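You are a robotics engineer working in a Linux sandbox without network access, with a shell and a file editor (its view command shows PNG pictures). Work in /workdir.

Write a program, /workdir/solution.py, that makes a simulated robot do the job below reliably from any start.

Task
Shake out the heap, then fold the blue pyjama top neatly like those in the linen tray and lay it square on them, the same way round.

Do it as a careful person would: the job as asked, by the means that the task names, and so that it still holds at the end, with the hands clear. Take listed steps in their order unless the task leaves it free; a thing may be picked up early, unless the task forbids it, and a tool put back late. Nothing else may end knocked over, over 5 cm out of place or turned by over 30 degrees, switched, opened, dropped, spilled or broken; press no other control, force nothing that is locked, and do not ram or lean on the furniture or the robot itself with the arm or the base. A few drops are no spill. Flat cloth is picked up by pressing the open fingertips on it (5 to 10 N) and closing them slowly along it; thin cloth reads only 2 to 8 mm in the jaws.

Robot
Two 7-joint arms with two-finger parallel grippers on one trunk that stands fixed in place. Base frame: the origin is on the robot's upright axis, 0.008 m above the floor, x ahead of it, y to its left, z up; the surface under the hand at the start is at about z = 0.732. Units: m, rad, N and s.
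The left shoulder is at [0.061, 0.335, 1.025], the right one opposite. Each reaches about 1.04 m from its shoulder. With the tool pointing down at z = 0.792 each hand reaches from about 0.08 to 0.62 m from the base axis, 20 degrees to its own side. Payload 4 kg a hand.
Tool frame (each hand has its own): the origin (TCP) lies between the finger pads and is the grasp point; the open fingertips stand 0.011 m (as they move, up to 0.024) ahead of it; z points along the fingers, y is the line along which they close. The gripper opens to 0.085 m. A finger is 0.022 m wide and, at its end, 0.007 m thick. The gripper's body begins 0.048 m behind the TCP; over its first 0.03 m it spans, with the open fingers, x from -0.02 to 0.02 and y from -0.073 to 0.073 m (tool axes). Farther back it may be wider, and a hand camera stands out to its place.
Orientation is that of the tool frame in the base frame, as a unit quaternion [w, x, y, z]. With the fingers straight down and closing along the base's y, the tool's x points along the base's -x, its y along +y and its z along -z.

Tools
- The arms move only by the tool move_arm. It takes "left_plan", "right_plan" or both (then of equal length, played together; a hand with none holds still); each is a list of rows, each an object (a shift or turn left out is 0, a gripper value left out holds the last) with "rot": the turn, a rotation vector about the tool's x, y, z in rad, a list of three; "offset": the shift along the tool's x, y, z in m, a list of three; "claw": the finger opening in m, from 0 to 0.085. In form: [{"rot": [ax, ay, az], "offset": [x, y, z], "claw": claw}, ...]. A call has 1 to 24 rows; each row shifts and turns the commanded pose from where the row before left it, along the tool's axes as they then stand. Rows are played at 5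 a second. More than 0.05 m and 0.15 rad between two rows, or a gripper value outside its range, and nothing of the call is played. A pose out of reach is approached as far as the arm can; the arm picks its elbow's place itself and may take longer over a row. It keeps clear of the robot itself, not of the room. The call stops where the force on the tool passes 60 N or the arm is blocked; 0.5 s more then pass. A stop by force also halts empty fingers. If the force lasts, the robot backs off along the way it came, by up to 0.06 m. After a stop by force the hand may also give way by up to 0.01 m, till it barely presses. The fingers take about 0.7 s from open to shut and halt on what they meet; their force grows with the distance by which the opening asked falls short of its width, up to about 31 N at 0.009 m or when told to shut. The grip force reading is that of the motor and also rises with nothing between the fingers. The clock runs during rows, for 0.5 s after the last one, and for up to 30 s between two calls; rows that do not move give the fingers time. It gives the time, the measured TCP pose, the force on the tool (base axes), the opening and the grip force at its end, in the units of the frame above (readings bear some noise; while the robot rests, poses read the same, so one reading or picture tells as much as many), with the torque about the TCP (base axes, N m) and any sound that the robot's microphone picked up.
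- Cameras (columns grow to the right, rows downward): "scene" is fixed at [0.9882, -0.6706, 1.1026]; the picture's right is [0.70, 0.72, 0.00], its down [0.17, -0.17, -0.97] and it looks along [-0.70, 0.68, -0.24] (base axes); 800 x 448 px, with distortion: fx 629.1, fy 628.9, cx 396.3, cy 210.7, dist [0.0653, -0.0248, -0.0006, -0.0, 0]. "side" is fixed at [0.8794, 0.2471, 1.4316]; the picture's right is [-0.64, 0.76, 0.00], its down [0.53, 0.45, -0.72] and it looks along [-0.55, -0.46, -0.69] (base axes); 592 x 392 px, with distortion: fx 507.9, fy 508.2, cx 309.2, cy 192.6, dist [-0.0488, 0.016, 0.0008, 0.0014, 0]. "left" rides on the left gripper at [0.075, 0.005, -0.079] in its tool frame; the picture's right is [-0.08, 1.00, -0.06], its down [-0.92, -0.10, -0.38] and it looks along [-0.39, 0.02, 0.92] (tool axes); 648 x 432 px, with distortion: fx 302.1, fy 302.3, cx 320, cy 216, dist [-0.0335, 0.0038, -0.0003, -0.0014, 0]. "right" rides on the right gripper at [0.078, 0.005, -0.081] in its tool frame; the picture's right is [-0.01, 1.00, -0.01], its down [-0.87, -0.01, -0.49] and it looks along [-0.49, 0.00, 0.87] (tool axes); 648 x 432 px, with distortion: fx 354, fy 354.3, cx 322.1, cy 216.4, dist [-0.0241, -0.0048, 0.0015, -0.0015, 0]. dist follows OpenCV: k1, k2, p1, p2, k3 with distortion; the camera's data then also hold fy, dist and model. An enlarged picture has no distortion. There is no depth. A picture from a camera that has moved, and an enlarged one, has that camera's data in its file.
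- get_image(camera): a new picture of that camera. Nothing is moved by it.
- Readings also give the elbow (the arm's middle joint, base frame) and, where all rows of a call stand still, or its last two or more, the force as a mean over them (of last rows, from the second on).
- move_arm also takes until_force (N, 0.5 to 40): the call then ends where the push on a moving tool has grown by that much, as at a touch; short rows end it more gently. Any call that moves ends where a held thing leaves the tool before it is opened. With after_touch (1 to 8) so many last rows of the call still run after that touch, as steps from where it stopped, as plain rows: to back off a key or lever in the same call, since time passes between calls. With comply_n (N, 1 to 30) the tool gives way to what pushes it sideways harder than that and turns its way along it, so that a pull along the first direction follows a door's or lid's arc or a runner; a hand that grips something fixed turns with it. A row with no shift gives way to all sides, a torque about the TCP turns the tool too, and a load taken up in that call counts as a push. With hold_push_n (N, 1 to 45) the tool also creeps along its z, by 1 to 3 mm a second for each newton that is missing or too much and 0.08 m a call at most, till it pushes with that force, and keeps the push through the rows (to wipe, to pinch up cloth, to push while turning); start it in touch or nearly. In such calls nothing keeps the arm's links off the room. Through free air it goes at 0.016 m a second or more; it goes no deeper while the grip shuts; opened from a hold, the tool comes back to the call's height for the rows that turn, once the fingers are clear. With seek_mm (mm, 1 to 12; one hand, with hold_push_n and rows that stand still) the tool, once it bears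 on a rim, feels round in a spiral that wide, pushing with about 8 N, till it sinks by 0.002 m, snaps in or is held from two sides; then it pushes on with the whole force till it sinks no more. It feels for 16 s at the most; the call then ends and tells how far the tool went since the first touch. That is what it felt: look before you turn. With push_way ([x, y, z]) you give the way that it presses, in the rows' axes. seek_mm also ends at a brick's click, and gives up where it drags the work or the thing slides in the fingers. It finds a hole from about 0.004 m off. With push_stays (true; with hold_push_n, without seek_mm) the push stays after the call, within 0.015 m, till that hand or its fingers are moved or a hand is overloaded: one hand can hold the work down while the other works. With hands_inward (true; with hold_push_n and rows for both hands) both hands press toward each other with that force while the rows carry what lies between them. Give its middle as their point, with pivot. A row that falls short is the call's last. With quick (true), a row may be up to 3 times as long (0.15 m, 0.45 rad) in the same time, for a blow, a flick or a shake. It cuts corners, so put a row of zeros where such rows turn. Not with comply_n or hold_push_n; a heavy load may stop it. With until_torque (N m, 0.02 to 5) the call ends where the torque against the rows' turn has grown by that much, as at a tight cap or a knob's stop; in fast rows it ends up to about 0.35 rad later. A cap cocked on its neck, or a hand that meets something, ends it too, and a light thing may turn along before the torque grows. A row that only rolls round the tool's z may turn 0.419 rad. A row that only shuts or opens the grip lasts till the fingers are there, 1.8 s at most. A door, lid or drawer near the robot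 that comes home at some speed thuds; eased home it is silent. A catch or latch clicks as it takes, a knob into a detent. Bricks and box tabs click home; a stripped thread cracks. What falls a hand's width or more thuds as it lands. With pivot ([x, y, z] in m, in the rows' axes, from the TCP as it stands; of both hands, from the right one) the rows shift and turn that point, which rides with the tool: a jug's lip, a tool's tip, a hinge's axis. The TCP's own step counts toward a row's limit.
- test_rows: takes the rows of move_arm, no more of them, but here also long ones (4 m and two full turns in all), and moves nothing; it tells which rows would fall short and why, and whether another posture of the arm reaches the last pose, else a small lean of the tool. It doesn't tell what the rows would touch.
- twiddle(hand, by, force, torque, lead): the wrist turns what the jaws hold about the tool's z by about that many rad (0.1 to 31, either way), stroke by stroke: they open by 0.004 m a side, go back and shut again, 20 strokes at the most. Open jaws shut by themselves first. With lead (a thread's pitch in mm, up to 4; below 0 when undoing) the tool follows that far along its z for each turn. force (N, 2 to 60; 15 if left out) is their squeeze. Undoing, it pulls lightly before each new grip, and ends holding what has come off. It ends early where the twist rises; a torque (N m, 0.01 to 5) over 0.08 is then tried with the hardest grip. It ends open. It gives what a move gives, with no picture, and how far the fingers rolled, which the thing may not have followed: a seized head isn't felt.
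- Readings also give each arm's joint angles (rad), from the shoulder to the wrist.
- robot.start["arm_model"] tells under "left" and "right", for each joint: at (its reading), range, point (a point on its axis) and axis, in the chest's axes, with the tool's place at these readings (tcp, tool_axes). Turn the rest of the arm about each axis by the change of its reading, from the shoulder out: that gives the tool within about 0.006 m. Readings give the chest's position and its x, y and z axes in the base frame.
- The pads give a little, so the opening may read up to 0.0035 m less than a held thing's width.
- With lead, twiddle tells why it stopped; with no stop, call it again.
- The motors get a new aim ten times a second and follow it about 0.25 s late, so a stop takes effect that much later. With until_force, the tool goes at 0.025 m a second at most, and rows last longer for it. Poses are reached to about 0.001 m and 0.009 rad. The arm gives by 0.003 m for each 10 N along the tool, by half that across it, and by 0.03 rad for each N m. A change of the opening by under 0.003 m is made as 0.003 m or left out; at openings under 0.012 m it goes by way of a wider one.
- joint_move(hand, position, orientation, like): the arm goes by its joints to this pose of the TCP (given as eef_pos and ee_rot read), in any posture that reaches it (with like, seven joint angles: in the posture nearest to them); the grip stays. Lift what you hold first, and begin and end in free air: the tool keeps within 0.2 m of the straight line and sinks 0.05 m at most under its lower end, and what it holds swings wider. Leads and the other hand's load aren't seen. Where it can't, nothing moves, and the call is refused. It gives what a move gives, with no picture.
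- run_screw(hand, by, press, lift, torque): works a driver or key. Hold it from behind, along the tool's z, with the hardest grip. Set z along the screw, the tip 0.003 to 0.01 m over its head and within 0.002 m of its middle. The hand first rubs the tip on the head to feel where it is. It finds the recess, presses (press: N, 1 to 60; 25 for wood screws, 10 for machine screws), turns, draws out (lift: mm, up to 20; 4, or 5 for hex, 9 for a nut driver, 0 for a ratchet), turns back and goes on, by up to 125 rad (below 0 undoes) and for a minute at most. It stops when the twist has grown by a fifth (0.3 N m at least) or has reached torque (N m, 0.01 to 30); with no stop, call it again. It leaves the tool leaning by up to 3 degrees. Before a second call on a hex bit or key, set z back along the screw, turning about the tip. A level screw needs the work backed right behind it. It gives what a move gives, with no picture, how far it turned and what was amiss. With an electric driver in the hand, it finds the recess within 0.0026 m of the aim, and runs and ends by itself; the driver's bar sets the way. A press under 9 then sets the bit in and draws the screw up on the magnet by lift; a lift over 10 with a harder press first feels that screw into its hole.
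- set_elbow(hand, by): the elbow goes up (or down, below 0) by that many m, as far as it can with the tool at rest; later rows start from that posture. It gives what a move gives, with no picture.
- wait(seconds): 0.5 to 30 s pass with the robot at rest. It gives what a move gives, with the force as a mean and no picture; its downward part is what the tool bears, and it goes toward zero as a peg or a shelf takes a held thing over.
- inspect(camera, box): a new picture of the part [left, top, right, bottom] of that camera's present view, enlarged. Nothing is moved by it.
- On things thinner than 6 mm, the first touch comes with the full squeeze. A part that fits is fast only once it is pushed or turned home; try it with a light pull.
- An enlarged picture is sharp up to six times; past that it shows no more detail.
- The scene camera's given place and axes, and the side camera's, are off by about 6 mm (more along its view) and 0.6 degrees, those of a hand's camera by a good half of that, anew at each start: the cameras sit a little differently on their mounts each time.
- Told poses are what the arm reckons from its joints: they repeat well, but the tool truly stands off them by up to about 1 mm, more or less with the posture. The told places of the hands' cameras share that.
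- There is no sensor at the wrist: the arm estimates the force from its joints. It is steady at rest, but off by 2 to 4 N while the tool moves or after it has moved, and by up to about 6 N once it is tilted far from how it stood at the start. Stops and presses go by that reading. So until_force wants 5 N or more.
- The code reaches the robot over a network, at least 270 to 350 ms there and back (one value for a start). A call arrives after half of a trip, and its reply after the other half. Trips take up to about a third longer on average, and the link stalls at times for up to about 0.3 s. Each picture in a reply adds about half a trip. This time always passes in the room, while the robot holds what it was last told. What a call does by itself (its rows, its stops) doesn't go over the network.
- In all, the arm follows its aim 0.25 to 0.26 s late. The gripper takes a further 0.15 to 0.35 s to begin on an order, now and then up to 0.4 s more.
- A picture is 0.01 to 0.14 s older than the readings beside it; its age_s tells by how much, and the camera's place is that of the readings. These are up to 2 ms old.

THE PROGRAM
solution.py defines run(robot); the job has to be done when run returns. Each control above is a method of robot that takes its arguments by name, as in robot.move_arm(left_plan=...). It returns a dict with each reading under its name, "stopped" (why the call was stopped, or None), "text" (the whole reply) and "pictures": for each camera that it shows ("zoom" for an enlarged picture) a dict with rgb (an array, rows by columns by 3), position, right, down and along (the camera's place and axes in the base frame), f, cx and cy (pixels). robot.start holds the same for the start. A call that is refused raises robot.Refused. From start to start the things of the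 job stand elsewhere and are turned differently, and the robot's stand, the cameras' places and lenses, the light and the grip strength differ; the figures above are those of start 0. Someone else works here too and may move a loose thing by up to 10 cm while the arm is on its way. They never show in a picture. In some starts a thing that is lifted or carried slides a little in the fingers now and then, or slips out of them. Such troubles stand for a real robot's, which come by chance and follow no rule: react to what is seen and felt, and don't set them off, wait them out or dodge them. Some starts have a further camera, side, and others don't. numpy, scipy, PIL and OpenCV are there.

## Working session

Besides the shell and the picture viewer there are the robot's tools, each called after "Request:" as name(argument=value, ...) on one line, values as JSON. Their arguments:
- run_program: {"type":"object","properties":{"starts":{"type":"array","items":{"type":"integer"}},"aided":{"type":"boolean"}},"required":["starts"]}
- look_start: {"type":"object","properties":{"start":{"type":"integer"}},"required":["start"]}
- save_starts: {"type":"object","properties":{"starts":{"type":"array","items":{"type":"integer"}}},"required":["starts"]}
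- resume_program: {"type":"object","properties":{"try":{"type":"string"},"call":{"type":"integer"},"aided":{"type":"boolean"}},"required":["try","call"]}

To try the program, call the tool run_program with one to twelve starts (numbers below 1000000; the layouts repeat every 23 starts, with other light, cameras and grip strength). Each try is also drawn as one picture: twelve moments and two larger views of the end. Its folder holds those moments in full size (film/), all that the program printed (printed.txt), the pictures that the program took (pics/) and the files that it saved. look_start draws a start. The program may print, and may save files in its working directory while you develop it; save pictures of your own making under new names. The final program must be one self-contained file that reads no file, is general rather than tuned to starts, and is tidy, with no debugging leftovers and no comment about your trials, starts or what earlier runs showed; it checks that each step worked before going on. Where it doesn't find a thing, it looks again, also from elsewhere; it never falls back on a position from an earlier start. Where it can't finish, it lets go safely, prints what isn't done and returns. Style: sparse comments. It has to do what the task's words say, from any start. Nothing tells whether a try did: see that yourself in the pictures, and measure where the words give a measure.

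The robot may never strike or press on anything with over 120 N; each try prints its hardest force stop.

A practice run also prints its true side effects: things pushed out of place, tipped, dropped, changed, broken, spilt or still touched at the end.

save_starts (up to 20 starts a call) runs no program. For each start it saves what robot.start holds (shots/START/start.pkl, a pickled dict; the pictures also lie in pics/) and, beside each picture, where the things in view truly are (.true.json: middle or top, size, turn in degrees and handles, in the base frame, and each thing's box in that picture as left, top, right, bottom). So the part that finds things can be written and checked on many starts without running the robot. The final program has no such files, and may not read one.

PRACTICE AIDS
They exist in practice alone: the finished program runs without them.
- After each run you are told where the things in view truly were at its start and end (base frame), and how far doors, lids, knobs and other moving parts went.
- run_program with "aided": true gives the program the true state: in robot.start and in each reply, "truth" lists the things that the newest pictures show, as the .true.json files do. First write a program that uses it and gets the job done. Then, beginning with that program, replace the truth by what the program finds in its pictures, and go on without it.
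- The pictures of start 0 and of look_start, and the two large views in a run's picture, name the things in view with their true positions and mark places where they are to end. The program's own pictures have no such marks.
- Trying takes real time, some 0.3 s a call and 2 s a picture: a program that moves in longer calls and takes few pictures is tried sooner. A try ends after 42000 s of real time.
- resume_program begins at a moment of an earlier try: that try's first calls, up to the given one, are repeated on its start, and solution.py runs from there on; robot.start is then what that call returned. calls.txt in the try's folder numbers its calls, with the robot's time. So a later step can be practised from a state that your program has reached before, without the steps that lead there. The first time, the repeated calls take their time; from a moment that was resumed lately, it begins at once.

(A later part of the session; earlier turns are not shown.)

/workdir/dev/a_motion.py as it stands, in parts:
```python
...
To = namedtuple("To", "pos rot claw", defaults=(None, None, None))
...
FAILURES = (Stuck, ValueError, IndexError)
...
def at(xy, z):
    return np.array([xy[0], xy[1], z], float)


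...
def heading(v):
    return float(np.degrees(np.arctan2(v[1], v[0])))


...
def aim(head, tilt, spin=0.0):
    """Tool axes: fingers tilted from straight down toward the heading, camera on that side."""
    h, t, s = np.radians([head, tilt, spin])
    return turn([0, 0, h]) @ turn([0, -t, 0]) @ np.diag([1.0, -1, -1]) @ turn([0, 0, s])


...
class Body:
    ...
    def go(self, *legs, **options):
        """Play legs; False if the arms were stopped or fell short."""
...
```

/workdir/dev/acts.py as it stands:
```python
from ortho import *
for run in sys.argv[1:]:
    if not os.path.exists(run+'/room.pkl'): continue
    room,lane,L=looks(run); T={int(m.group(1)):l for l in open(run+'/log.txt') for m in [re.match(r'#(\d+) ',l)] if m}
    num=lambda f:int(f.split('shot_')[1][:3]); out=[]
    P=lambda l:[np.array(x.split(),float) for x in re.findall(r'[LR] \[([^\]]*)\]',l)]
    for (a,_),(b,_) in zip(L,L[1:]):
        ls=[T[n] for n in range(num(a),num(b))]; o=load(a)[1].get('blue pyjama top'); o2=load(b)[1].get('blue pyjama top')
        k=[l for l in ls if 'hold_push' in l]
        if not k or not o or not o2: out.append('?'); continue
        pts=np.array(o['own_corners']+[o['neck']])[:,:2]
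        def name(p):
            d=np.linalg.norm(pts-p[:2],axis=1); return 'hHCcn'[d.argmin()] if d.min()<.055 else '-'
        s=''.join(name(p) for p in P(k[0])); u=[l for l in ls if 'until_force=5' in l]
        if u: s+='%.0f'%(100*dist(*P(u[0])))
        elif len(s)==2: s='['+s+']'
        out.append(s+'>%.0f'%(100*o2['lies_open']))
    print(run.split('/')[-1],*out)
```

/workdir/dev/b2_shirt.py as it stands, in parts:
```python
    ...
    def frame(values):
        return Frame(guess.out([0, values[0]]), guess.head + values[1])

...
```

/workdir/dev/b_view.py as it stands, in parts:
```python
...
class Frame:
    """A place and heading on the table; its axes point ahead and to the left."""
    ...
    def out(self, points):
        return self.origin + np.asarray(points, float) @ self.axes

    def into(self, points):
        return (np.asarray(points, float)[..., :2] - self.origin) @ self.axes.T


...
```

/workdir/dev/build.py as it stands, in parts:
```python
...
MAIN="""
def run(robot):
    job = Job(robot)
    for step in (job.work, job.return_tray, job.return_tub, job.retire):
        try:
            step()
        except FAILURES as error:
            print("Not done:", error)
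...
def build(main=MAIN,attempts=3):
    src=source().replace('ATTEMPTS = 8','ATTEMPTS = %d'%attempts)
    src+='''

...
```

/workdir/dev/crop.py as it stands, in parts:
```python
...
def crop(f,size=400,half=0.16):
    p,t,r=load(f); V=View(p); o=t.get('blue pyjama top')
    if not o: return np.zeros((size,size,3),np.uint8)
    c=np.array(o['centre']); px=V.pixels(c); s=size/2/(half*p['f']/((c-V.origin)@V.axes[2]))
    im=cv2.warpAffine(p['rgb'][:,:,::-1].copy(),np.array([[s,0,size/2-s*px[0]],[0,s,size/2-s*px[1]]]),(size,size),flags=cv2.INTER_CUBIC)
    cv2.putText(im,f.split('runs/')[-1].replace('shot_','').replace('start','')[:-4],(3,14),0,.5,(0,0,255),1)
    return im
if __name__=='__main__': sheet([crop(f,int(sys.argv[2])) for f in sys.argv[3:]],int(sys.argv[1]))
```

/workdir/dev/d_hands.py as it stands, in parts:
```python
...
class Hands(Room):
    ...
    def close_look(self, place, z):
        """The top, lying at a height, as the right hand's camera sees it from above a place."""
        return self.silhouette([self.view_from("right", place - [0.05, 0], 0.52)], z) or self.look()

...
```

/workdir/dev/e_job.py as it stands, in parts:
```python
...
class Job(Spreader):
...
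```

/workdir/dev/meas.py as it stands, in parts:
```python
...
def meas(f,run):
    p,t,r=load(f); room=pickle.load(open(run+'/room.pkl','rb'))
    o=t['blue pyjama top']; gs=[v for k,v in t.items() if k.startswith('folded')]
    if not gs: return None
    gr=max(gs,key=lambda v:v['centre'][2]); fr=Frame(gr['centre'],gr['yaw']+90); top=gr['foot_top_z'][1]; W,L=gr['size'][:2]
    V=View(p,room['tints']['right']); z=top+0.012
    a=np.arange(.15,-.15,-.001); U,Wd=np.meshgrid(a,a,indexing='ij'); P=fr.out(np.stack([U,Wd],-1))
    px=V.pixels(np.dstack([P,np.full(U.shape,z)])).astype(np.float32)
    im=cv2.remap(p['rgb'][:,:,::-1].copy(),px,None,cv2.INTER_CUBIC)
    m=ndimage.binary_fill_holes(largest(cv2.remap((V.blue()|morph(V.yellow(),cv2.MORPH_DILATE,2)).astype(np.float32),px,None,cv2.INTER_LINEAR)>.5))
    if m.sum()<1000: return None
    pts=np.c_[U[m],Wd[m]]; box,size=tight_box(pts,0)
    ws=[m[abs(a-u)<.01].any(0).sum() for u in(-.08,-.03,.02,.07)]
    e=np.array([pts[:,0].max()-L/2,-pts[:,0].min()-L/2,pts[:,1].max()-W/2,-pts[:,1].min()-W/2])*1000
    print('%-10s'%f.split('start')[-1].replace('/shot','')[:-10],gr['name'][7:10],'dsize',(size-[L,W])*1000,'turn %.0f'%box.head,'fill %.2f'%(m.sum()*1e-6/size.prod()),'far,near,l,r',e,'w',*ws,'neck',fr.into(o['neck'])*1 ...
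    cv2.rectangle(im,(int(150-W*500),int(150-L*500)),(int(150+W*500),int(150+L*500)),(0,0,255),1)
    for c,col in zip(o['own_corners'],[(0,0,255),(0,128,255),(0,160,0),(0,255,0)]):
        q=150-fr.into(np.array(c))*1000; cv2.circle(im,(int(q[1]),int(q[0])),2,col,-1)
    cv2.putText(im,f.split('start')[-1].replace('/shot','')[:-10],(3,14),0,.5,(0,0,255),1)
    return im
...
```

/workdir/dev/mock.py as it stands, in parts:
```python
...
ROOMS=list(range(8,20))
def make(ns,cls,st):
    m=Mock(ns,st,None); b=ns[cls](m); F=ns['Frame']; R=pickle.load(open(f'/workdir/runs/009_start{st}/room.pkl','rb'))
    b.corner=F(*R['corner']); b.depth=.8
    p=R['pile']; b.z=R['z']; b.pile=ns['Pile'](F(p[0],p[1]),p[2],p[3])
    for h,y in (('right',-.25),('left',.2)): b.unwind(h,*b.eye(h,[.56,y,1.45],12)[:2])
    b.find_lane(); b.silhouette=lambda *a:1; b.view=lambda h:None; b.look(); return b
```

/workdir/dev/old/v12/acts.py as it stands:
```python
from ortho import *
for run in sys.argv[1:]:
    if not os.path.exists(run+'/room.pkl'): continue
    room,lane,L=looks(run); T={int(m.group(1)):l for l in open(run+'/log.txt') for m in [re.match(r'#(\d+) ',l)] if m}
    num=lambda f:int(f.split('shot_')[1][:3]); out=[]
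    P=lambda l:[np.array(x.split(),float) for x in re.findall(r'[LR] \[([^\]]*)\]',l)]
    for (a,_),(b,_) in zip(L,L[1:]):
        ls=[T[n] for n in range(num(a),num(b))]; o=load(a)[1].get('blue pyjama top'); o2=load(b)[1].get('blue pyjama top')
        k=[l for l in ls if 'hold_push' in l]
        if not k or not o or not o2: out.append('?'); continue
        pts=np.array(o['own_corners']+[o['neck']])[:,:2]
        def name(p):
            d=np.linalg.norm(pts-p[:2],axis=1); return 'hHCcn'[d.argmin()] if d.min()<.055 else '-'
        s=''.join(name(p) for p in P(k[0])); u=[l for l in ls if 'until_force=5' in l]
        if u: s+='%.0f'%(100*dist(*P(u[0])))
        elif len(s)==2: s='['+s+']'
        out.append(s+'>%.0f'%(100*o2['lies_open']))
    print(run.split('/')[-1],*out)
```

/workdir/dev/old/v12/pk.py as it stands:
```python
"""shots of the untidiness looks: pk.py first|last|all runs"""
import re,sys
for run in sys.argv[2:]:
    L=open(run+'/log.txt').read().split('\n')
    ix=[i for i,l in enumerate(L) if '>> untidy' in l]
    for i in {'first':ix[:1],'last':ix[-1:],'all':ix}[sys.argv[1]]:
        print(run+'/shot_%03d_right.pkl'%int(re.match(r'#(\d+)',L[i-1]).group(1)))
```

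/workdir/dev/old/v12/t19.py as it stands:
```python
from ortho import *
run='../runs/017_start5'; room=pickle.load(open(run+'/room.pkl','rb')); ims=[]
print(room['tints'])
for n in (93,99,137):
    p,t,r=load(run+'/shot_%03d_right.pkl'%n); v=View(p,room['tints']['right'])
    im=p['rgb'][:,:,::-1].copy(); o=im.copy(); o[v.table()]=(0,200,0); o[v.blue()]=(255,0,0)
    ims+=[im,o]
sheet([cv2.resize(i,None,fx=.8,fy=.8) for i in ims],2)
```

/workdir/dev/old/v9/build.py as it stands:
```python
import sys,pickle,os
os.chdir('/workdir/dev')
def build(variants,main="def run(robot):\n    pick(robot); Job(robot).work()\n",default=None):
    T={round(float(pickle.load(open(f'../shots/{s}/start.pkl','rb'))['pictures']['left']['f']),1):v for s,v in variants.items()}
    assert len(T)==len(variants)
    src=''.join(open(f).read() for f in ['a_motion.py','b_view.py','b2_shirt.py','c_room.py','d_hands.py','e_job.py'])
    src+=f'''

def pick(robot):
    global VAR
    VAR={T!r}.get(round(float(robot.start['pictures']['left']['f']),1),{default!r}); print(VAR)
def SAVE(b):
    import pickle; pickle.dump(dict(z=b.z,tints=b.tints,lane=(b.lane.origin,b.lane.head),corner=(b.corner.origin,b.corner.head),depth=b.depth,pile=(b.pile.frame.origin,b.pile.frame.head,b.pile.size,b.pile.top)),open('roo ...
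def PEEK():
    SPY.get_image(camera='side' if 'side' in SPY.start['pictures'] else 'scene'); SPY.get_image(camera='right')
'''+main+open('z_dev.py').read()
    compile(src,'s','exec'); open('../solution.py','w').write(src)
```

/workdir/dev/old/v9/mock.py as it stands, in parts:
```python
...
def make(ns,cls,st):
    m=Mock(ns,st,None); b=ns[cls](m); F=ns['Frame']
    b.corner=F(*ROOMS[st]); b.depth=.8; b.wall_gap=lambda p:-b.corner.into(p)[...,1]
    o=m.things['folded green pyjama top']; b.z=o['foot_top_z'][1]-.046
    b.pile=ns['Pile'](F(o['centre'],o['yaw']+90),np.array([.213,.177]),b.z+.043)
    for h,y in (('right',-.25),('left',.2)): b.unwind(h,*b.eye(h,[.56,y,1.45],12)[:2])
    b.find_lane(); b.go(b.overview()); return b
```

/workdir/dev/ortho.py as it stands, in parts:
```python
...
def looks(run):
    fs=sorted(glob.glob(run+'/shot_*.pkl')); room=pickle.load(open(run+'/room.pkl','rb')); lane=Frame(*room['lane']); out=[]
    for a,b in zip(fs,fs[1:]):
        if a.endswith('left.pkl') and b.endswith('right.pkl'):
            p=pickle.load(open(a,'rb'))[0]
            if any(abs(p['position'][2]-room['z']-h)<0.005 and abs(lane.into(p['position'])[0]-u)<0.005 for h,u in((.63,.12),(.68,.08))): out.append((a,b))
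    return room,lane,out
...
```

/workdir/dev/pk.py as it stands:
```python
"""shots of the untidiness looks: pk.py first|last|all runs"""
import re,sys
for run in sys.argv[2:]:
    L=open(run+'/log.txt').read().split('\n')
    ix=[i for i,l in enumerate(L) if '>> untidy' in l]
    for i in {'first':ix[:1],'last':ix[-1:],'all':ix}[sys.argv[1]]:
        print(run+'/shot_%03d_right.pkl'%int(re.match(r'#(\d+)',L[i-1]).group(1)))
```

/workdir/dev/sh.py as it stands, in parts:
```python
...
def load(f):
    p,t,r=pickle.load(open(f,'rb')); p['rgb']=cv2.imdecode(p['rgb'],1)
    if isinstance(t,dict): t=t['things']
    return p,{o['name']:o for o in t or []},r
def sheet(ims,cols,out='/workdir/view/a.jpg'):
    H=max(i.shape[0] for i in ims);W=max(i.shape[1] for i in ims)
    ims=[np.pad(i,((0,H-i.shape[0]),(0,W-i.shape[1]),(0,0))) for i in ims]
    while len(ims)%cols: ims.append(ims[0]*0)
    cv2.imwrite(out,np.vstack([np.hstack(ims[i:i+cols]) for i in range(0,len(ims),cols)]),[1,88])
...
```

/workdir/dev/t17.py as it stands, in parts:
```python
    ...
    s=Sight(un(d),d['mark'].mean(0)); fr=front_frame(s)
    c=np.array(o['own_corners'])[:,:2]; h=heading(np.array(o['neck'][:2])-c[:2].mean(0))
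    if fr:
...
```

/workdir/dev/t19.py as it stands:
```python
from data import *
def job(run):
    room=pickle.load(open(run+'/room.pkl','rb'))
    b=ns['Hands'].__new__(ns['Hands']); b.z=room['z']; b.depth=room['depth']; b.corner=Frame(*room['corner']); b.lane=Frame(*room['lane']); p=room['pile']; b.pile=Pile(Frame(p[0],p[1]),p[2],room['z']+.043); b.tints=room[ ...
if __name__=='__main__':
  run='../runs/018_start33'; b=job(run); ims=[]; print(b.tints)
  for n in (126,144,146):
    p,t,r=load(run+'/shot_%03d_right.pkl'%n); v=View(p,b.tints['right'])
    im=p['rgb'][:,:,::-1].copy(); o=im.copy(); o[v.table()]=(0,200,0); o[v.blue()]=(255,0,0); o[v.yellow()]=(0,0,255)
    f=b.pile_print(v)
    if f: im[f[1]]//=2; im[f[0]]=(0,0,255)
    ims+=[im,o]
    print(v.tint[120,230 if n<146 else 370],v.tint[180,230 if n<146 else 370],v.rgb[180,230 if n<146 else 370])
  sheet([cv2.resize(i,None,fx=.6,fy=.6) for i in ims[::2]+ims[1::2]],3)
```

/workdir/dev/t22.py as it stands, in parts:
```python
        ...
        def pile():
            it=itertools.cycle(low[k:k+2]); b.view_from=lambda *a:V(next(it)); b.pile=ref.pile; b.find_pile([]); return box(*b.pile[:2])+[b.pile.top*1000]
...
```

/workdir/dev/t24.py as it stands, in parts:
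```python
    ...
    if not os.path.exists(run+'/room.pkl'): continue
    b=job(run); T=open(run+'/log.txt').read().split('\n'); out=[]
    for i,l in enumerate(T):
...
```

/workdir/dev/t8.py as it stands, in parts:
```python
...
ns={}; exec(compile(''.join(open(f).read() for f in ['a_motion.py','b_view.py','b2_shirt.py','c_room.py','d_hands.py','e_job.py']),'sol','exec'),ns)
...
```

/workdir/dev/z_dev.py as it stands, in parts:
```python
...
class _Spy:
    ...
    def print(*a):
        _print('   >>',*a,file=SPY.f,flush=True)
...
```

View /workdir/view/a.jpg

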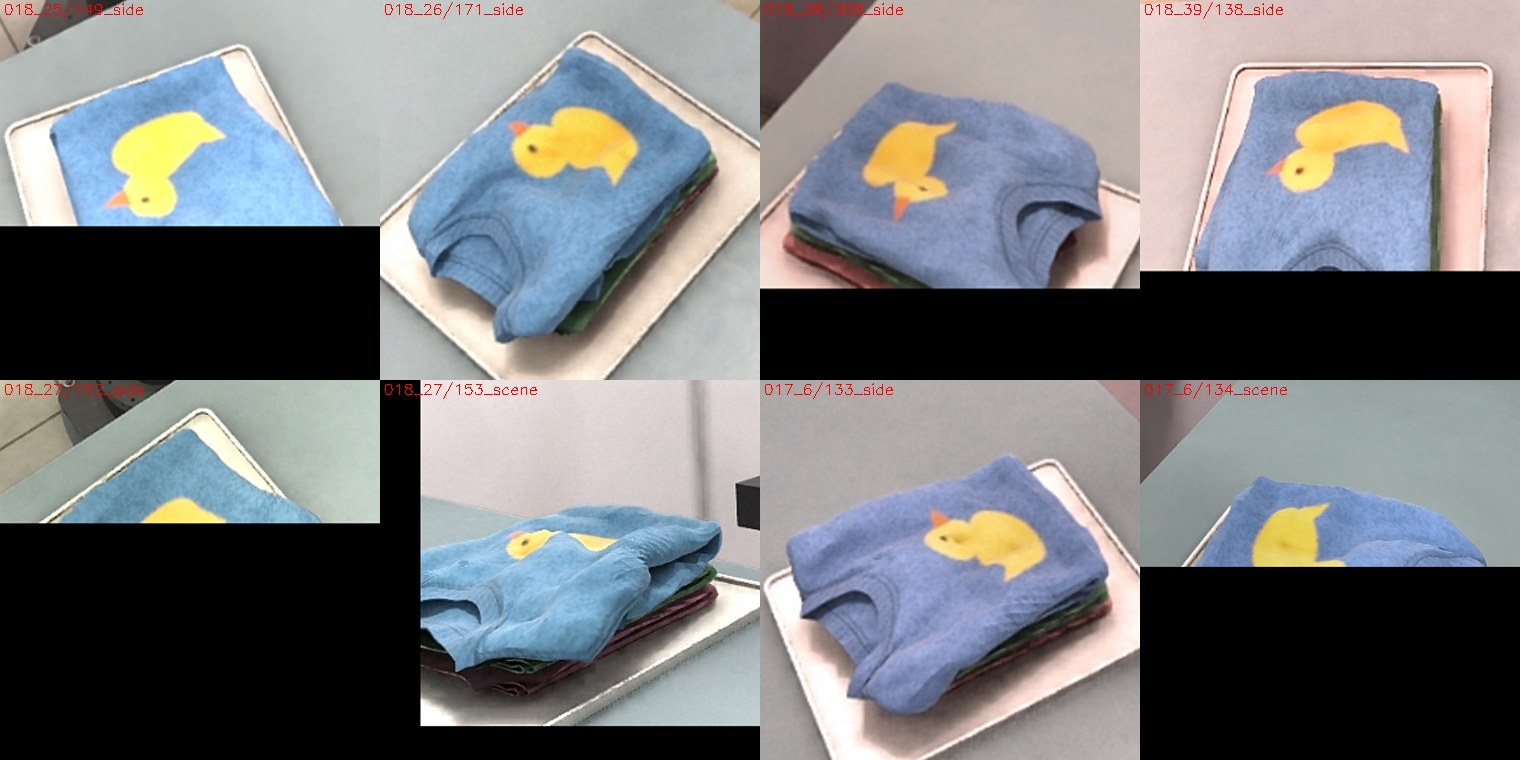

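```bash
cd /workdir/dev; cat > t25.py <<'E'
from t19 import *
np.set_printoptions(precision=0,suppress=True,linewidth=200)
for run in sys.argv[1:]:
    room,lane,L=looks(run); T=open(run+'/log.txt').read().split('\n')
    def before(key): return [(int(re.match(r'#(\d+)',T[i-1]).group(1)),l) for i,l in enumerate(T) if '>> '+key in l and T[i-1][0]=='#']
    for n,_ in before('strip'):
        u=[k for k in before('untidy') if k[0]>n]
        if not u: continue
        prev=[a for a,b in L if int(a.split('shot_')[1][:3])<n][-3:]
        O=[load(f)[1]['blue pyjama top'] for f in prev]; t=load(run+'/shot_%03d_right.pkl'%u[0][0])[1]; o=t['blue pyjama top']; g=t.get('folded green pyjama top')
        def cuffs(o):
            c=np.array(o['own_corners']); fr=Frame(o['neck'],heading(np.array(o['neck'])-c[:2].mean(0))); return (fr.into(c[2:])*1000).ravel()
        fl=np.array(u[0][1].split('[')[1].strip(']').split(),float); fr=Frame(o['neck'],room['pile'][1])
        print(run[-11:].replace('start',''),'h',np.array([x['top_z']-room['z'] for x in O])*1000,'%.0f'%((o['top_z']-room['z']-.043)*1000),'flat',cuffs(O[0]),'strip',cuffs(O[2]),'pk',(fr.into(np.array(o['own_corners'][2:]))*1000).ravel(),'w%.1f l%.1f r%.1f'%tuple(fl[[5,9,10]]))
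E
python3 t25.py ../runs/01[78]_start* | tr -d '.' 
```

```text
/017_0 h [30 30 25] 35 flat [-114 -155 -115  165] strip [-79  20 -90 -39] pk [-53  29 -74   7] w07 l06 r07
/017_1 h [26 26 31] 40 flat [ -90 -169  -81  165] strip [ -92   -9 -108   12] pk [-43 -13 -53   7] w09 l10 r04
017_13 h [33 33 26] 43 flat [-134 -161 -152   87] strip [-108  -75 -103  -20] pk [-68  -9 -71   6] w03 l05 r04
017_14 h [28 25 30] 41 flat [-124 -129 -136  124] strip [ -95   -8 -106    3] pk [-75 -13 -85  -0] w06 l05 r07
/017_2 h [38 35 28] 45 flat [-137 -164 -121  157] strip [-100   22 -101  -45] pk [-59  45 -43  11] w12 l11 r05
/017_3 h [32 26 32] 43 flat [ -83 -159  -95  175] strip [ -92   15 -107  -32] pk [-61  29 -54   4] w18 l09 r07
/017_5 h [26 26 26] 37 flat [ -82 -240  -66  155] strip [ -85   27 -104  -33] pk [-53  26 -77 -12] w02 l02 r09
/017_5 h [28 23 30] 41 flat [-106 -141 -140  124] strip [-100    3 -101   12] pk [-70  11 -92  25] w-02 l02 r06
/017_6 h [42 40 33] 53 flat [-137 -172 -129  168] strip [ -78   11 -117  -43] pk [-40   6 -61 -25] w06 l06 r01
/017_7 h [32 29 29] 39 flat [-129 -182 -118  150] strip [-72 -18 -98 -28] pk [-53 -15 -79 -13] w05 l04 r06
/017_9 h [34 31 27] 41 flat [-127 -139 -109  173] strip [-96  20 -90 -44] pk [-70  32 -71  -8] w03 l06 r04
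018_25 h [39 28 30] 49 flat [-116 -117 -123  153] strip [ -92   11 -115  -42] pk [-59  41 -60 -12] w06 l06 r04
018_26 h [26 28 30] 49 flat [-127 -193 -128  110] strip [ -84    4 -111  -27] pk [-47   5 -65 -10] w02 l02 r04
018_27 h [44 30 29] 50 flat [-109 -211 -121  164] strip [ -79    9 -100  -53] pk [-74  31 -52  13] w11 l13 r02
018_27 h [37 31 35] 42 flat [-126 -117 -110  166] strip [-77  24 -98 -23] pk [-54  21 -41   3] w05 l09 r03
018_31 h [26 25 25] 37 flat [-130 -148 -122  133] strip [-88  22 -97 -32] pk [-63  27 -61  -6] w-00 l04 r07
018_34 h [29 27 26] 42 flat [-122 -114 -121  165] strip [-98   2 -93 -24] pk [-79   4 -68  -9] w03 l04 r08
018_35 h [29 27 34] 44 flat [-111 -206 -112  124] strip [-90  -0 -98 -56] pk [-67  39 -35  -3] w09 l16 r03
018_35 h [35 32 29] 46 flat [-128 -155 -121  122] strip [-101   12  -95    3] pk [-80   1 -76 -14] w06 l05 r09
018_38 h [39 37 33] 51 flat [-133 -160 -125  150] strip [ -99   21 -124  -10] pk [-55  24 -51  -5] w07 l09 r04
018_39 h [35 35 31] 54 flat [-115 -138 -102  137] strip [ -93  -96 -109  -58] pk [-51 -54 -62  -3] w04 l02 r08
018_40 h [47 28 33] 44 flat [ -82 -226 -136  126] strip [ -70  -19 -127  -49] pk [-40 -19 -86 -47] w04 l06 r03
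018_40 h [35 35 27] 45 flat [-123 -185 -144  104] strip [ -75    9 -127   -7] pk [-45  -7 -90 -29] w07 l03 r03
018_41 h [36 32 28] 43 flat [-117 -164 -135  179] strip [ -79   35 -111  -31] pk [-43  39 -90 -34] w01 l03 r06
```

```bash
cd /workdir/dev; cat > x7.py <<'E'
from build import *
EXTRA='''
class Test(Job):
    def pat(self,places,tilt,claw,force):
        rot=aim(self.pile.frame.head,tilt)
        for place in self.pile.frame.out(places):
            above={"right":To(at(place,self.pile.top+0.075),rot,claw),"step":0.14}
            self.go({**above,"right":To(at(place,self.pile.top+0.1),rot,claw)},above)
            self.go({"right":To(at(place,self.pile.top+0.015)),"step":0.005},until_force=force)
            self.go(above)
    def untidiness(self):
        first=super().untidiness()
        try:
            self.pat([(a,s) for a in(0.045,0,-0.045) for s in(-0.045,0.045)],0,0.035,7); super().untidiness()
            self.pat([(a,s) for a in(0.05,0) for s in(-0.045,0.045)],65,0.035,10); super().untidiness()
        except FAILURES as e: print('pat',e)
        return 0
'''
if __name__=='__main__': build(EXTRA+MAIN.replace('Job(robot)','Test(robot)'),2)
E
cat > t26.py <<'E'
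import sys; sys.argv=['','x']
exec(open('t8.py').read()); from x7 import EXTRA; exec(EXTRA,ns)
for st in ROOMS:
    b=make(ns,'Test',st); b.pile=b.pile._replace(frame=F(b.lane.out([b.lane.into(b.pile.frame.origin)[0], -0.32]),b.pile.frame.head))
    try: b.close_look(b.pile.frame.origin,0); b.pat([(a,s) for a in(0.045,0,-0.045) for s in(-0.045,0.045)],0,0.035,7); b.close_look(b.pile.frame.origin,0);b.pat([(a,s) for a in(0.05,0) for s in(-0.045,0.045)],65,0.035,10); b.close_look(b.pile.frame.origin,0)
    except ns['Stuck'] as e: print(st,e)
E
python3 t26.py; python3 t8.py b | tr '\n' ' '; python3 x7.py
```

```text
   BARRED the right arm's reach 2
   BARRED the right arm's reach 1
8 a move is barred by the right arm's reach
   BARRED the right arm's reach 2
   BARRED the right arm's reach 1
12 a move is barred by the right arm's reach
   BARRED the right arm's reach 2
   BARRED the right arm's reach 1
14 a move is barred by the right arm's reach
8 [0.49 0.01] 9 [0.47 0.  ] 10 [0.5  0.09] 11 [0.49 0.  ] 12 [0.5  0.02] 13 [0.5 0.1] 14 [0.47 0.01] 15 [0.51 0.06] 16 [0.5  0.04] 17 [0.48 0.02] 18 [0.5  0.01] 19 [0.5  0.04] 
```

```bash
cd /workdir/dev; sed -i 's/,65,0.035/,55,0.035/' x7.py t26.py; python3 t26.py; python3 x7.py
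```

```text
(no output)
```

Request:
run_program(starts=[93,84,124,73,63,122,85,87,33,42,59,77777], aided=true)

```text
start 93: the program ran to its end; ended at 615 s after 224 calls; force stops 0; side effects: none; picture: runs/024_start93/film.png
truly, at the start (base frame, m): blue pyjama top middle [0.591, -0.058, 0.773], its own corners (two of the hem, then the upper outer ends) [[0.508, -0.096, 0.744], [0.53, -0.057, 0.744], [0.557, 0.04, 0.748], [0.648, -0.113, 0.745]], the middle of its top edge [0.619, 0.013, 0.759], 22% lying open; folded green pyjama top middle [0.601, -0.392, 0.779], turned -112.0 degrees; folded pink pyjama top middle [0.596, -0.396, 0.758], turned -115.0 degrees; linen tray middle [0.598, -0.396, 0.748], turned -114.0 degrees
truly, at the end (base frame, m): blue pyjama top middle [0.601, -0.383, 0.801], its own corners (two of the hem, then the upper outer ends) [[0.705, -0.376, 0.796], [0.661, -0.452, 0.795], [0.669, -0.374, 0.803], [0.635, -0.413, 0.794]], the middle of its top edge [0.709, -0.421, 0.79], 28% lying open
real 4857

start 84: the program ran to its end; ended at 608 s after 233 calls; force stops 0; side effects: none; picture: runs/024_start84/film.png
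truly, at the start (base frame, m): blue pyjama top middle [0.667, -0.034, 0.773], its own corners (two of the hem, then the upper outer ends) [[0.732, -0.039, 0.745], [0.651, -0.033, 0.745], [0.583, 0.032, 0.744], [0.712, -0.122, 0.744]], the middle of its top edge [0.566, -0.027, 0.748], 22% lying open; folded green pyjama top middle [0.637, -0.364, 0.779], turned -91.0 degrees; folded pink pyjama top middle [0.636, -0.376, 0.758], turned -93.0 degrees; linen tray middle [0.636, -0.369, 0.749], turned -92.0 degrees
truly, at the end (base frame, m): blue pyjama top middle [0.641, -0.355, 0.801], its own corners (two of the hem, then the upper outer ends) [[0.723, -0.317, 0.801], [0.71, -0.4, 0.802], [0.697, -0.344, 0.802], [0.691, -0.363, 0.802]], the middle of its top edge [0.756, -0.359, 0.787], 29% lying open
real 4803

start 124: the program ran to its end; ended at 427 s after 181 calls; force stops 0; side effects: none; picture: runs/024_start124/film.png
truly, at the start (base frame, m): blue pyjama top middle [0.631, -0.132, 0.771], its own corners (two of the hem, then the upper outer ends) [[0.7, -0.181, 0.74], [0.673, -0.129, 0.739], [0.619, -0.02, 0.739], [0.614, -0.217, 0.739]], the middle of its top edge [0.621, -0.182, 0.74], 22% lying open; folded green pyjama top middle [0.584, -0.491, 0.774], turned -68.0 degrees; folded pink pyjama top middle [0.585, -0.503, 0.753], turned -71.0 degrees; linen tray middle [0.584, -0.496, 0.743], turned -69.0 degrees
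truly, at the end (base frame, m): blue pyjama top middle [0.59, -0.489, 0.796], its own corners (two of the hem, then the upper outer ends) [[0.648, -0.419, 0.789], [0.684, -0.502, 0.789], [0.633, -0.442, 0.798], [0.637, -0.492, 0.792]], the middle of its top edge [0.697, -0.45, 0.781], 29% lying open
real 2921

start 73: the program ran to its end; ended at 669 s after 254 calls; force stops 0; side effects: none; picture: runs/024_start73/film.png
truly, at the start (base frame, m): blue pyjama top middle [0.589, -0.024, 0.767], its own corners (two of the hem, then the upper outer ends) [[0.644, 0.014, 0.74], [0.575, -0.023, 0.74], [0.522, -0.119, 0.74], [0.468, -0.038, 0.745]], the middle of its top edge [0.604, -0.049, 0.784], 21% lying open; folded green pyjama top middle [0.608, -0.401, 0.775], turned -88.0 degrees; folded pink pyjama top middle [0.609, -0.408, 0.754], turned -90.0 degrees; linen tray middle [0.607, -0.406, 0.744], turned -89.0 degrees
truly, at the end (base frame, m): blue pyjama top middle [0.606, -0.41, 0.798], its own corners (two of the hem, then the upper outer ends) [[0.691, -0.366, 0.795], [0.662, -0.474, 0.793], [0.671, -0.378, 0.796], [0.628, -0.446, 0.792]], the middle of its top edge [0.729, -0.388, 0.788], 30% lying open
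real 5414

start 63: the program ran to its end; ended at 527 s after 201 calls; force stops 0; side effects: none; picture: runs/024_start63/film.png
truly, at the start (base frame, m): blue pyjama top middle [0.661, -0.082, 0.769], its own corners (two of the hem, then the upper outer ends) [[0.672, -0.04, 0.736], [0.687, -0.091, 0.736], [0.66, -0.199, 0.736], [0.607, -0.038, 0.736]], the middle of its top edge [0.658, -0.112, 0.791], 18% lying open; folded green pyjama top middle [0.647, -0.482, 0.771], turned -96.0 degrees; folded pink pyjama top middle [0.645, -0.491, 0.75], turned -99.0 degrees; linen tray middle [0.645, -0.486, 0.74], turned -98.0 degrees
truly, at the end (base frame, m): blue pyjama top middle [0.652, -0.474, 0.794], its own corners (two of the hem, then the upper outer ends) [[0.744, -0.425, 0.791], [0.717, -0.529, 0.783], [0.712, -0.442, 0.802], [0.697, -0.476, 0.792]], the middle of its top edge [0.762, -0.5, 0.782], 29% lying open
real 4004

start 122: the program ran to its end; ended at 622 s after 231 calls; force stops 0; side effects: none; picture: runs/024_start122/film.png
truly, at the start (base frame, m): blue pyjama top middle [0.603, -0.003, 0.78], its own corners (two of the hem, then the upper outer ends) [[0.588, 0.056, 0.749], [0.609, 0.018, 0.75], [0.638, -0.035, 0.749], [0.489, -0.003, 0.749]], the middle of its top edge [0.64, -0.055, 0.767], 20% lying open; folded green pyjama top middle [0.645, -0.317, 0.784], turned -78.0 degrees; folded pink pyjama top middle [0.648, -0.322, 0.763], turned -80.0 degrees; linen tray middle [0.645, -0.323, 0.754], turned -79.0 degrees
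truly, at the end (base frame, m): blue pyjama top middle [0.644, -0.32, 0.807], its own corners (two of the hem, then the upper outer ends) [[0.7, -0.249, 0.799], [0.722, -0.344, 0.796], [0.671, -0.305, 0.806], [0.697, -0.313, 0.801]], the middle of its top edge [0.761, -0.3, 0.796], 29% lying open
real 4706

start 85: the program ran to its end; ended at 573 s after 221 calls; force stops 0; side effects: none; picture: runs/024_start85/film.png
truly, at the start (base frame, m): blue pyjama top middle [0.634, -0.022, 0.768], its own corners (two of the hem, then the upper outer ends) [[0.653, -0.097, 0.739], [0.631, -0.046, 0.74], [0.566, 0.031, 0.739], [0.709, -0.03, 0.739]], the middle of its top edge [0.609, 0.041, 0.748], 19% lying open; folded green pyjama top middle [0.663, -0.348, 0.774], turned -93.0 degrees; folded pink pyjama top middle [0.661, -0.36, 0.753], turned -96.0 degrees; linen tray middle [0.662, -0.353, 0.743], turned -94.0 degrees; wash tub middle [0.789, 0.329, 0.783], turned -89.0 degrees
truly, at the end (base frame, m): blue pyjama top middle [0.662, -0.344, 0.796], its own corners (two of the hem, then the upper outer ends) [[0.726, -0.286, 0.791], [0.713, -0.381, 0.79], [0.737, -0.311, 0.794], [0.723, -0.358, 0.789]], the middle of its top edge [0.785, -0.337, 0.777], 30% lying open
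real 4842

start 87: the program ran to its end; ended at 453 s after 196 calls; force stops 0; side effects: none; picture: runs/024_start87/film.png
truly, at the start (base frame, m): blue pyjama top middle [0.657, -0.081, 0.776], its own corners (two of the hem, then the upper outer ends) [[0.627, -0.108, 0.747], [0.666, -0.096, 0.786], [0.693, -0.189, 0.747], [0.599, -0.009, 0.747]], the middle of its top edge [0.733, -0.116, 0.751], 19% lying open; folded green pyjama top middle [0.632, -0.445, 0.782], turned -112.0 degrees; folded pink pyjama top middle [0.627, -0.45, 0.761], turned -115.0 degrees; linen tray middle [0.629, -0.449, 0.751], turned -114.0 degrees
truly, at the end (base frame, m): blue pyjama top middle [0.632, -0.448, 0.806], its own corners (two of the hem, then the upper outer ends) [[0.745, -0.428, 0.797], [0.674, -0.51, 0.798], [0.697, -0.453, 0.804], [0.634, -0.479, 0.811]], the middle of its top edge [0.743, -0.489, 0.791], 28% lying open
real 3047

start 33: the program ran to its end; ended at 450 s after 183 calls; force stops 0; side effects: none; picture: runs/024_start33/film.png
truly, at the start (base frame, m): blue pyjama top middle [0.609, -0.024, 0.777], its own corners (two of the hem, then the upper outer ends) [[0.57, -0.015, 0.748], [0.643, -0.002, 0.748], [0.679, -0.015, 0.751], [0.59, 0.066, 0.748]], the middle of its top edge [0.692, -0.022, 0.765], 20% lying open; folded green pyjama top middle [0.696, -0.407, 0.783], turned -85.0 degrees; folded pink pyjama top middle [0.695, -0.415, 0.762], turned -88.0 degrees; linen tray middle [0.695, -0.412, 0.752], turned -86.0 degrees; wash tub middle [0.755, 0.329, 0.792], turned -98.0 degrees
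truly, at the end (base frame, m): blue pyjama top middle [0.696, -0.41, 0.806], its own corners (two of the hem, then the upper outer ends) [[0.79, -0.357, 0.798], [0.791, -0.468, 0.798], [0.718, -0.382, 0.809], [0.722, -0.415, 0.804]], the middle of its top edge [0.807, -0.398, 0.795], 27% lying open
real 3371

start 42: the program ran to its end; ended at 475 s after 193 calls; force stops 0; side effects: none; picture: runs/024_start42/film.png
truly, at the start (base frame, m): blue pyjama top middle [0.607, -0.072, 0.768], its own corners (two of the hem, then the upper outer ends) [[0.545, -0.07, 0.741], [0.579, -0.08, 0.741], [0.688, -0.146, 0.741], [0.506, -0.07, 0.74]], the middle of its top edge [0.676, -0.07, 0.743], 20% lying open; folded green pyjama top middle [0.662, -0.453, 0.776], turned -105.0 degrees; folded pink pyjama top middle [0.658, -0.462, 0.754], turned -108.0 degrees; wash tub middle [0.784, 0.276, 0.784], turned -106.0 degrees; linen tray middle [0.659, -0.458, 0.745], turned -106.0 degrees
truly, at the end (base frame, m): blue pyjama top middle [0.66, -0.441, 0.798], its own corners (two of the hem, then the upper outer ends) [[0.736, -0.399, 0.788], [0.719, -0.491, 0.792], [0.742, -0.414, 0.801], [0.694, -0.476, 0.794]], the middle of its top edge [0.772, -0.467, 0.787], 28% lying open
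real 3666

start 59: the program ran to its end; ended at 723 s after 265 calls; force stops 0; side effects: none; picture: runs/024_start59/film.png
truly, at the start (base frame, m): blue pyjama top middle [0.652, 0.081, 0.765], its own corners (two of the hem, then the upper outer ends) [[0.706, 0.095, 0.745], [0.689, 0.119, 0.732], [0.573, 0.104, 0.732], [0.718, 0.125, 0.732]], the middle of its top edge [0.675, 0.059, 0.735], 16% lying open; wash tub middle [0.766, 0.39, 0.776], turned -84.0 degrees; folded green pyjama top middle [0.705, -0.36, 0.767], turned -105.0 degrees
truly, at the end (base frame, m): blue pyjama top middle [0.704, -0.353, 0.79], its own corners (two of the hem, then the upper outer ends) [[0.787, -0.32, 0.782], [0.752, -0.401, 0.788], [0.77, -0.315, 0.8], [0.766, -0.366, 0.78]], the middle of its top edge [0.817, -0.382, 0.778], 28% lying open
real 5613

start 77777: the program ran to its end; ended at 503 s after 201 calls; force stops 0; side effects: none; picture: runs/024_start77777/film.png
truly, at the start (base frame, m): blue pyjama top middle [0.663, -0.14, 0.762], its own corners (two of the hem, then the upper outer ends) [[0.731, -0.15, 0.733], [0.71, -0.131, 0.733], [0.629, -0.076, 0.733], [0.728, -0.206, 0.733]], the middle of its top edge [0.68, -0.168, 0.734], 19% lying open; folded green pyjama top middle [0.628, -0.378, 0.768], turned -116.0 degrees; folded pink pyjama top middle [0.622, -0.381, 0.747], turned -119.0 degrees; linen tray middle [0.625, -0.382, 0.737], turned -118.0 degrees; wash tub middle [0.844, 0.249, 0.777], turned -108.0 degrees
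truly, at the end (base frame, m): blue pyjama top middle [0.625, -0.372, 0.79], its own corners (two of the hem, then the upper outer ends) [[0.707, -0.369, 0.782], [0.671, -0.44, 0.783], [0.659, -0.364, 0.789], [0.677, -0.416, 0.78]], the middle of its top edge [0.725, -0.441, 0.779], 28% lying open
real 4167
```

```bash
cd /workdir/dev; grep -E '>> (Trying|Not|pat|BARR)' ../runs/024_start*/log.txt | cut -c13-120; python3 acts.py ../runs/024_start* | cut -c10-; python3 meas.py $(python3 pk.py all ../runs/024_start*) | sed -e 's/ hem.*thick/ th/' -e 's/gre dsize//' -e 's/far,near,l,r//' -e 's/\.\([] ]\)/\1/g' | tr -s ' '; python3 - <<'E'
import glob,numpy as np
for f in sorted(glob.glob('../runs/024_start*/log.txt')):
    print(f[17:-8],*['%.2f(%d)'%(abs(a).max(),abs(a).argmax()) for l in open(f) if '>> untidy' in l for a in [np.array(l.split('[')[1].strip(']\n').split(),float)]],end=' | ')
E
python3 - <<'E'
from meas import *
import subprocess,io,contextlib
fs=subprocess.check_output('python3 pk.py all ../runs/024_start*',shell=True,text=True).split()
with contextlib.redirect_stdout(io.StringIO()): ims=[cv2.resize(meas(f,os.path.dirname(f))[:,:-20],None,fx=.85,fy=.85,interpolation=cv2.INTER_AREA) for i,f in enumerate(fs) if i%3!=1]
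sheet(ims,6)
E
```

```text
start42/log.txt:   >> BARRED the wall or the tub 7
start59/log.txt:   >> Trying again: the top slipped from the fingers
start77777/log.txt:   >> BARRED the wall or the tub 7
start93/log.txt:   >> BARRED the wall or the tub 7
122 c>45 cH47>57 cC47>67 [hH]>84 [--]>88 [hH]>88 [--]>88 [hH]>88 [--]>87 [--]>64 [-c]>45
124 C>52 cC47>69 [hH]>87 [--]>85 [--]>66 [--]>47
33 c>38 cC40>63 [hH]>83 [--]>86 [n-]>65 [--]>45
42 c>29 Cc41>72 [Hh]>89 [hH]>90 [--]>89 [--]>65 [--]>45
59 n>28 -H32>43 Ch40>62 c>35 cH45>59 cC47>67 [hH]>30 c>31 cH43>63 cC45>67 [hH]>81 [c-]>86 [--]>66 [--]>45
63 C>41 cC41>76 [hH]>82 [--]>85 [hH]>92 [--]>86 [n-]>70 [--]>47
73 c>33 -c42>32 nc30>47 h>45 hC47>56 cC44>64 h>46 [hC]>58 cC44>65 [hH]>80 [--]>86 [n-]>68 [--]>47
77777 c>31 Hc41>54 Cc39>60 [Hh]>90 [hH]>90 [c-]>88 [--]>66 [-n]>43
84 C>37 Cc44>70 C-40>52 H>42 Hc47>59 Cc45>70 [Hh]>89 [hH]>92 [c-]>87 [--]>66 [-c]>45
85 h>34 nh41>48 -c35>59 c>38 cH44>56 cC44>63 [hH]>80 [c-]>86 [--]>65 [--]>44
87 C>39 cC45>67 [hH]>89 [--]>88 [n-]>67 [--]>47
93 n>38 nh41>41 CH39>59 c>38 Cc47>69 [Hh]>91 [hH]>92 [-C]>89 [--]>66 [--]>46
122_166 [9 6] turn -5 fill 0.89 [11 6 1 12] w 170 184 193 192 neck [108 -1] th 43 0.28
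122_188 [ 9 10] turn -4 fill 0.89 [11 7 2 14] w 172 186 197 193 neck [114 -7] th 33 0.29
122_205 [ 8 10] turn -4 fill 0.89 [11 6 3 14] w 174 187 197 194 neck [115 -7] th 33 0.29
124_117 [-4 20] turn 0 fill 0.89 [ 12 -12 12 12] w 169 181 197 213 neck [115 -2] th 36 0.29
124_139 [-1 20] turn 0 fill 0.88 [ 16 -12 12 12] w 171 184 200 213 neck [118 -3] th 30 0.3
124_155 [-1 21] turn -1 fill 0.88 [ 17 -13 12 12] w 171 181 199 212 neck [119 -4] th 31 0.3
33_118 [-13 -3] turn -0 fill 0.91 [ 4 -13 -4 4] w 162 173 184 190 neck [107 6] th 38 0.26
33_140 [-12 -3] turn 0 fill 0.91 [ 6 -14 -4 5] w 164 171 182 191 neck [111 3] th 35 0.26
33_157 [-12 -4] turn 1 fill 0.91 [ 6 -14 -4 5] w 164 172 183 190 neck [111 4] th 34 0.26
42_129 [-0 4] turn 2 fill 0.90 [ 7 -0 16 -8] w 167 178 191 198 neck [110 4] th 37 0.27
42_151 [3 5] turn 2 fill 0.88 [ 8 1 17 -8] w 168 178 190 199 neck [112 4] th 32 0.28
42_167 [4 5] turn 2 fill 0.88 [10 1 18 -9] w 169 180 191 199 neck [113 6] th 32 0.28
59_200 [0 8] turn 4 fill 0.90 [ 5 2 19 -5] w 168 178 194 200 neck [113 1] th 39 0.28
59_222 [-1 9] turn 4 fill 0.89 [ 4 1 19 -3] w 168 181 191 202 neck [114 0] th 33 0.28
59_238 [-3 10] turn 3 fill 0.90 [ 4 -1 20 -3] w 170 181 194 203 neck [115 1] th 33 0.29
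63_136 [-4 20] turn 0 fill 0.88 [11 -9 22 2] w 175 183 205 213 neck [105 -9] th 46 0.28
63_158 [-1 22] turn 0 fill 0.88 [12 -8 23 3] w 175 184 201 216 neck [113 -10] th 34 0.29
63_175 [-2 22] turn 1 fill 0.88 [ 14 -10 22 4] w 175 183 202 215 neck [115 -11] th 34 0.29
73_188 [ 4 -4] turn 0 fill 0.94 [11 -2 -8 9] w 175 181 189 183 neck [118 15] th 39 0.29
73_210 [ 3 -2] turn 0 fill 0.94 [14 -5 -9 10] w 176 180 189 187 neck [122 14] th 32 0.29
73_227 [ 3 -2] turn 0 fill 0.94 [14 -5 -8 10] w 177 181 190 188 neck [122 15] th 32 0.29
77777_137 [ 2 -2] turn 4 fill 0.89 [ 6 3 3 -0] w 160 168 185 189 neck [113 -14] th 41 0.27
77777_159 [-4 -1] turn 3 fill 0.91 [ 3 -1 3 -0] w 160 170 187 191 neck [114 -15] th 34 0.27
77777_175 [-3 1] turn 4 fill 0.91 [ 4 -0 4 -0] w 161 170 188 194 neck [115 -17] th 34 0.28
84_167 [-4 -2] turn 3 fill 0.89 [ 12 -9 12 -10] w 162 174 185 192 neck [114 5] th 37 0.27
84_189 [-3 4] turn 3 fill 0.89 [ 15 -10 15 -7] w 166 172 185 198 neck [117 3] th 29 0.28
84_206 [-3 7] turn 4 fill 0.89 [ 17 -11 14 -5] w 166 174 187 199 neck [118 3] th 29 0.28
85_156 [11 8] turn 2 fill 0.88 [ 4 13 17 -3] w 163 178 192 203 neck [118 17] th 36 0.29
85_178 [9 9] turn 0 fill 0.88 [ 5 11 16 -2] w 168 180 191 203 neck [119 15] th 30 0.3
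85_195 [11 9] turn 2 fill 0.88 [ 7 12 15 -2] w 170 178 192 202 neck [120 15] th 30 0.3
87_116 [-2 -4] turn -0 fill 0.92 [14 -9 -6 5] w 171 178 188 188 neck [112 -1] th 47 0.27
87_138 [ 0 -4] turn -0 fill 0.93 [16 -9 -6 5] w 171 179 187 189 neck [116 1] th 37 0.28
87_155 [ 1 -4] turn 0 fill 0.93 [ 17 -10 -6 6] w 172 179 185 190 neck [118 1] th 35 0.28
93_159 [-2 4] turn 0 fill 0.90 [ 5 -0 10 -2] w 169 178 189 198 neck [111 8] th 39 0.28
93_181 [-1 5] turn 1 fill 0.89 [ 7 -2 10 -1] w 170 176 189 199 neck [113 7] th 30 0.28
93_198 [-1 6] turn 2 fill 0.89 [ 8 -2 11 -1] w 170 178 188 199 neck [114 7] th 30 0.28
122 1.07(4) 1.08(4) 1.04(4) | 124 0.97(5) 0.99(5) 1.00(5) | 33 0.81(8) 0.75(8) 0.77(8) | 42 0.65(9) 0.83(9) 0.79(9) | 59 1.17(9) 1.17(9) 1.37(9) | 63 0.95(9) 0.99(5) 0.99(5) | 73 0.69(8) 0.86(8) 0.82(8) | 77777 0.96(8) 1.35(8) 1.38(8) | 84 0.64(0) 0.72(0) 0.72(0) | 85 1.15(9) 1.02(9) 1.01(9) | 87 0.52(0) 0.60(0) 0.67(0) | 93 0.89(10) 0.95(10) 0.96(10) | 
```

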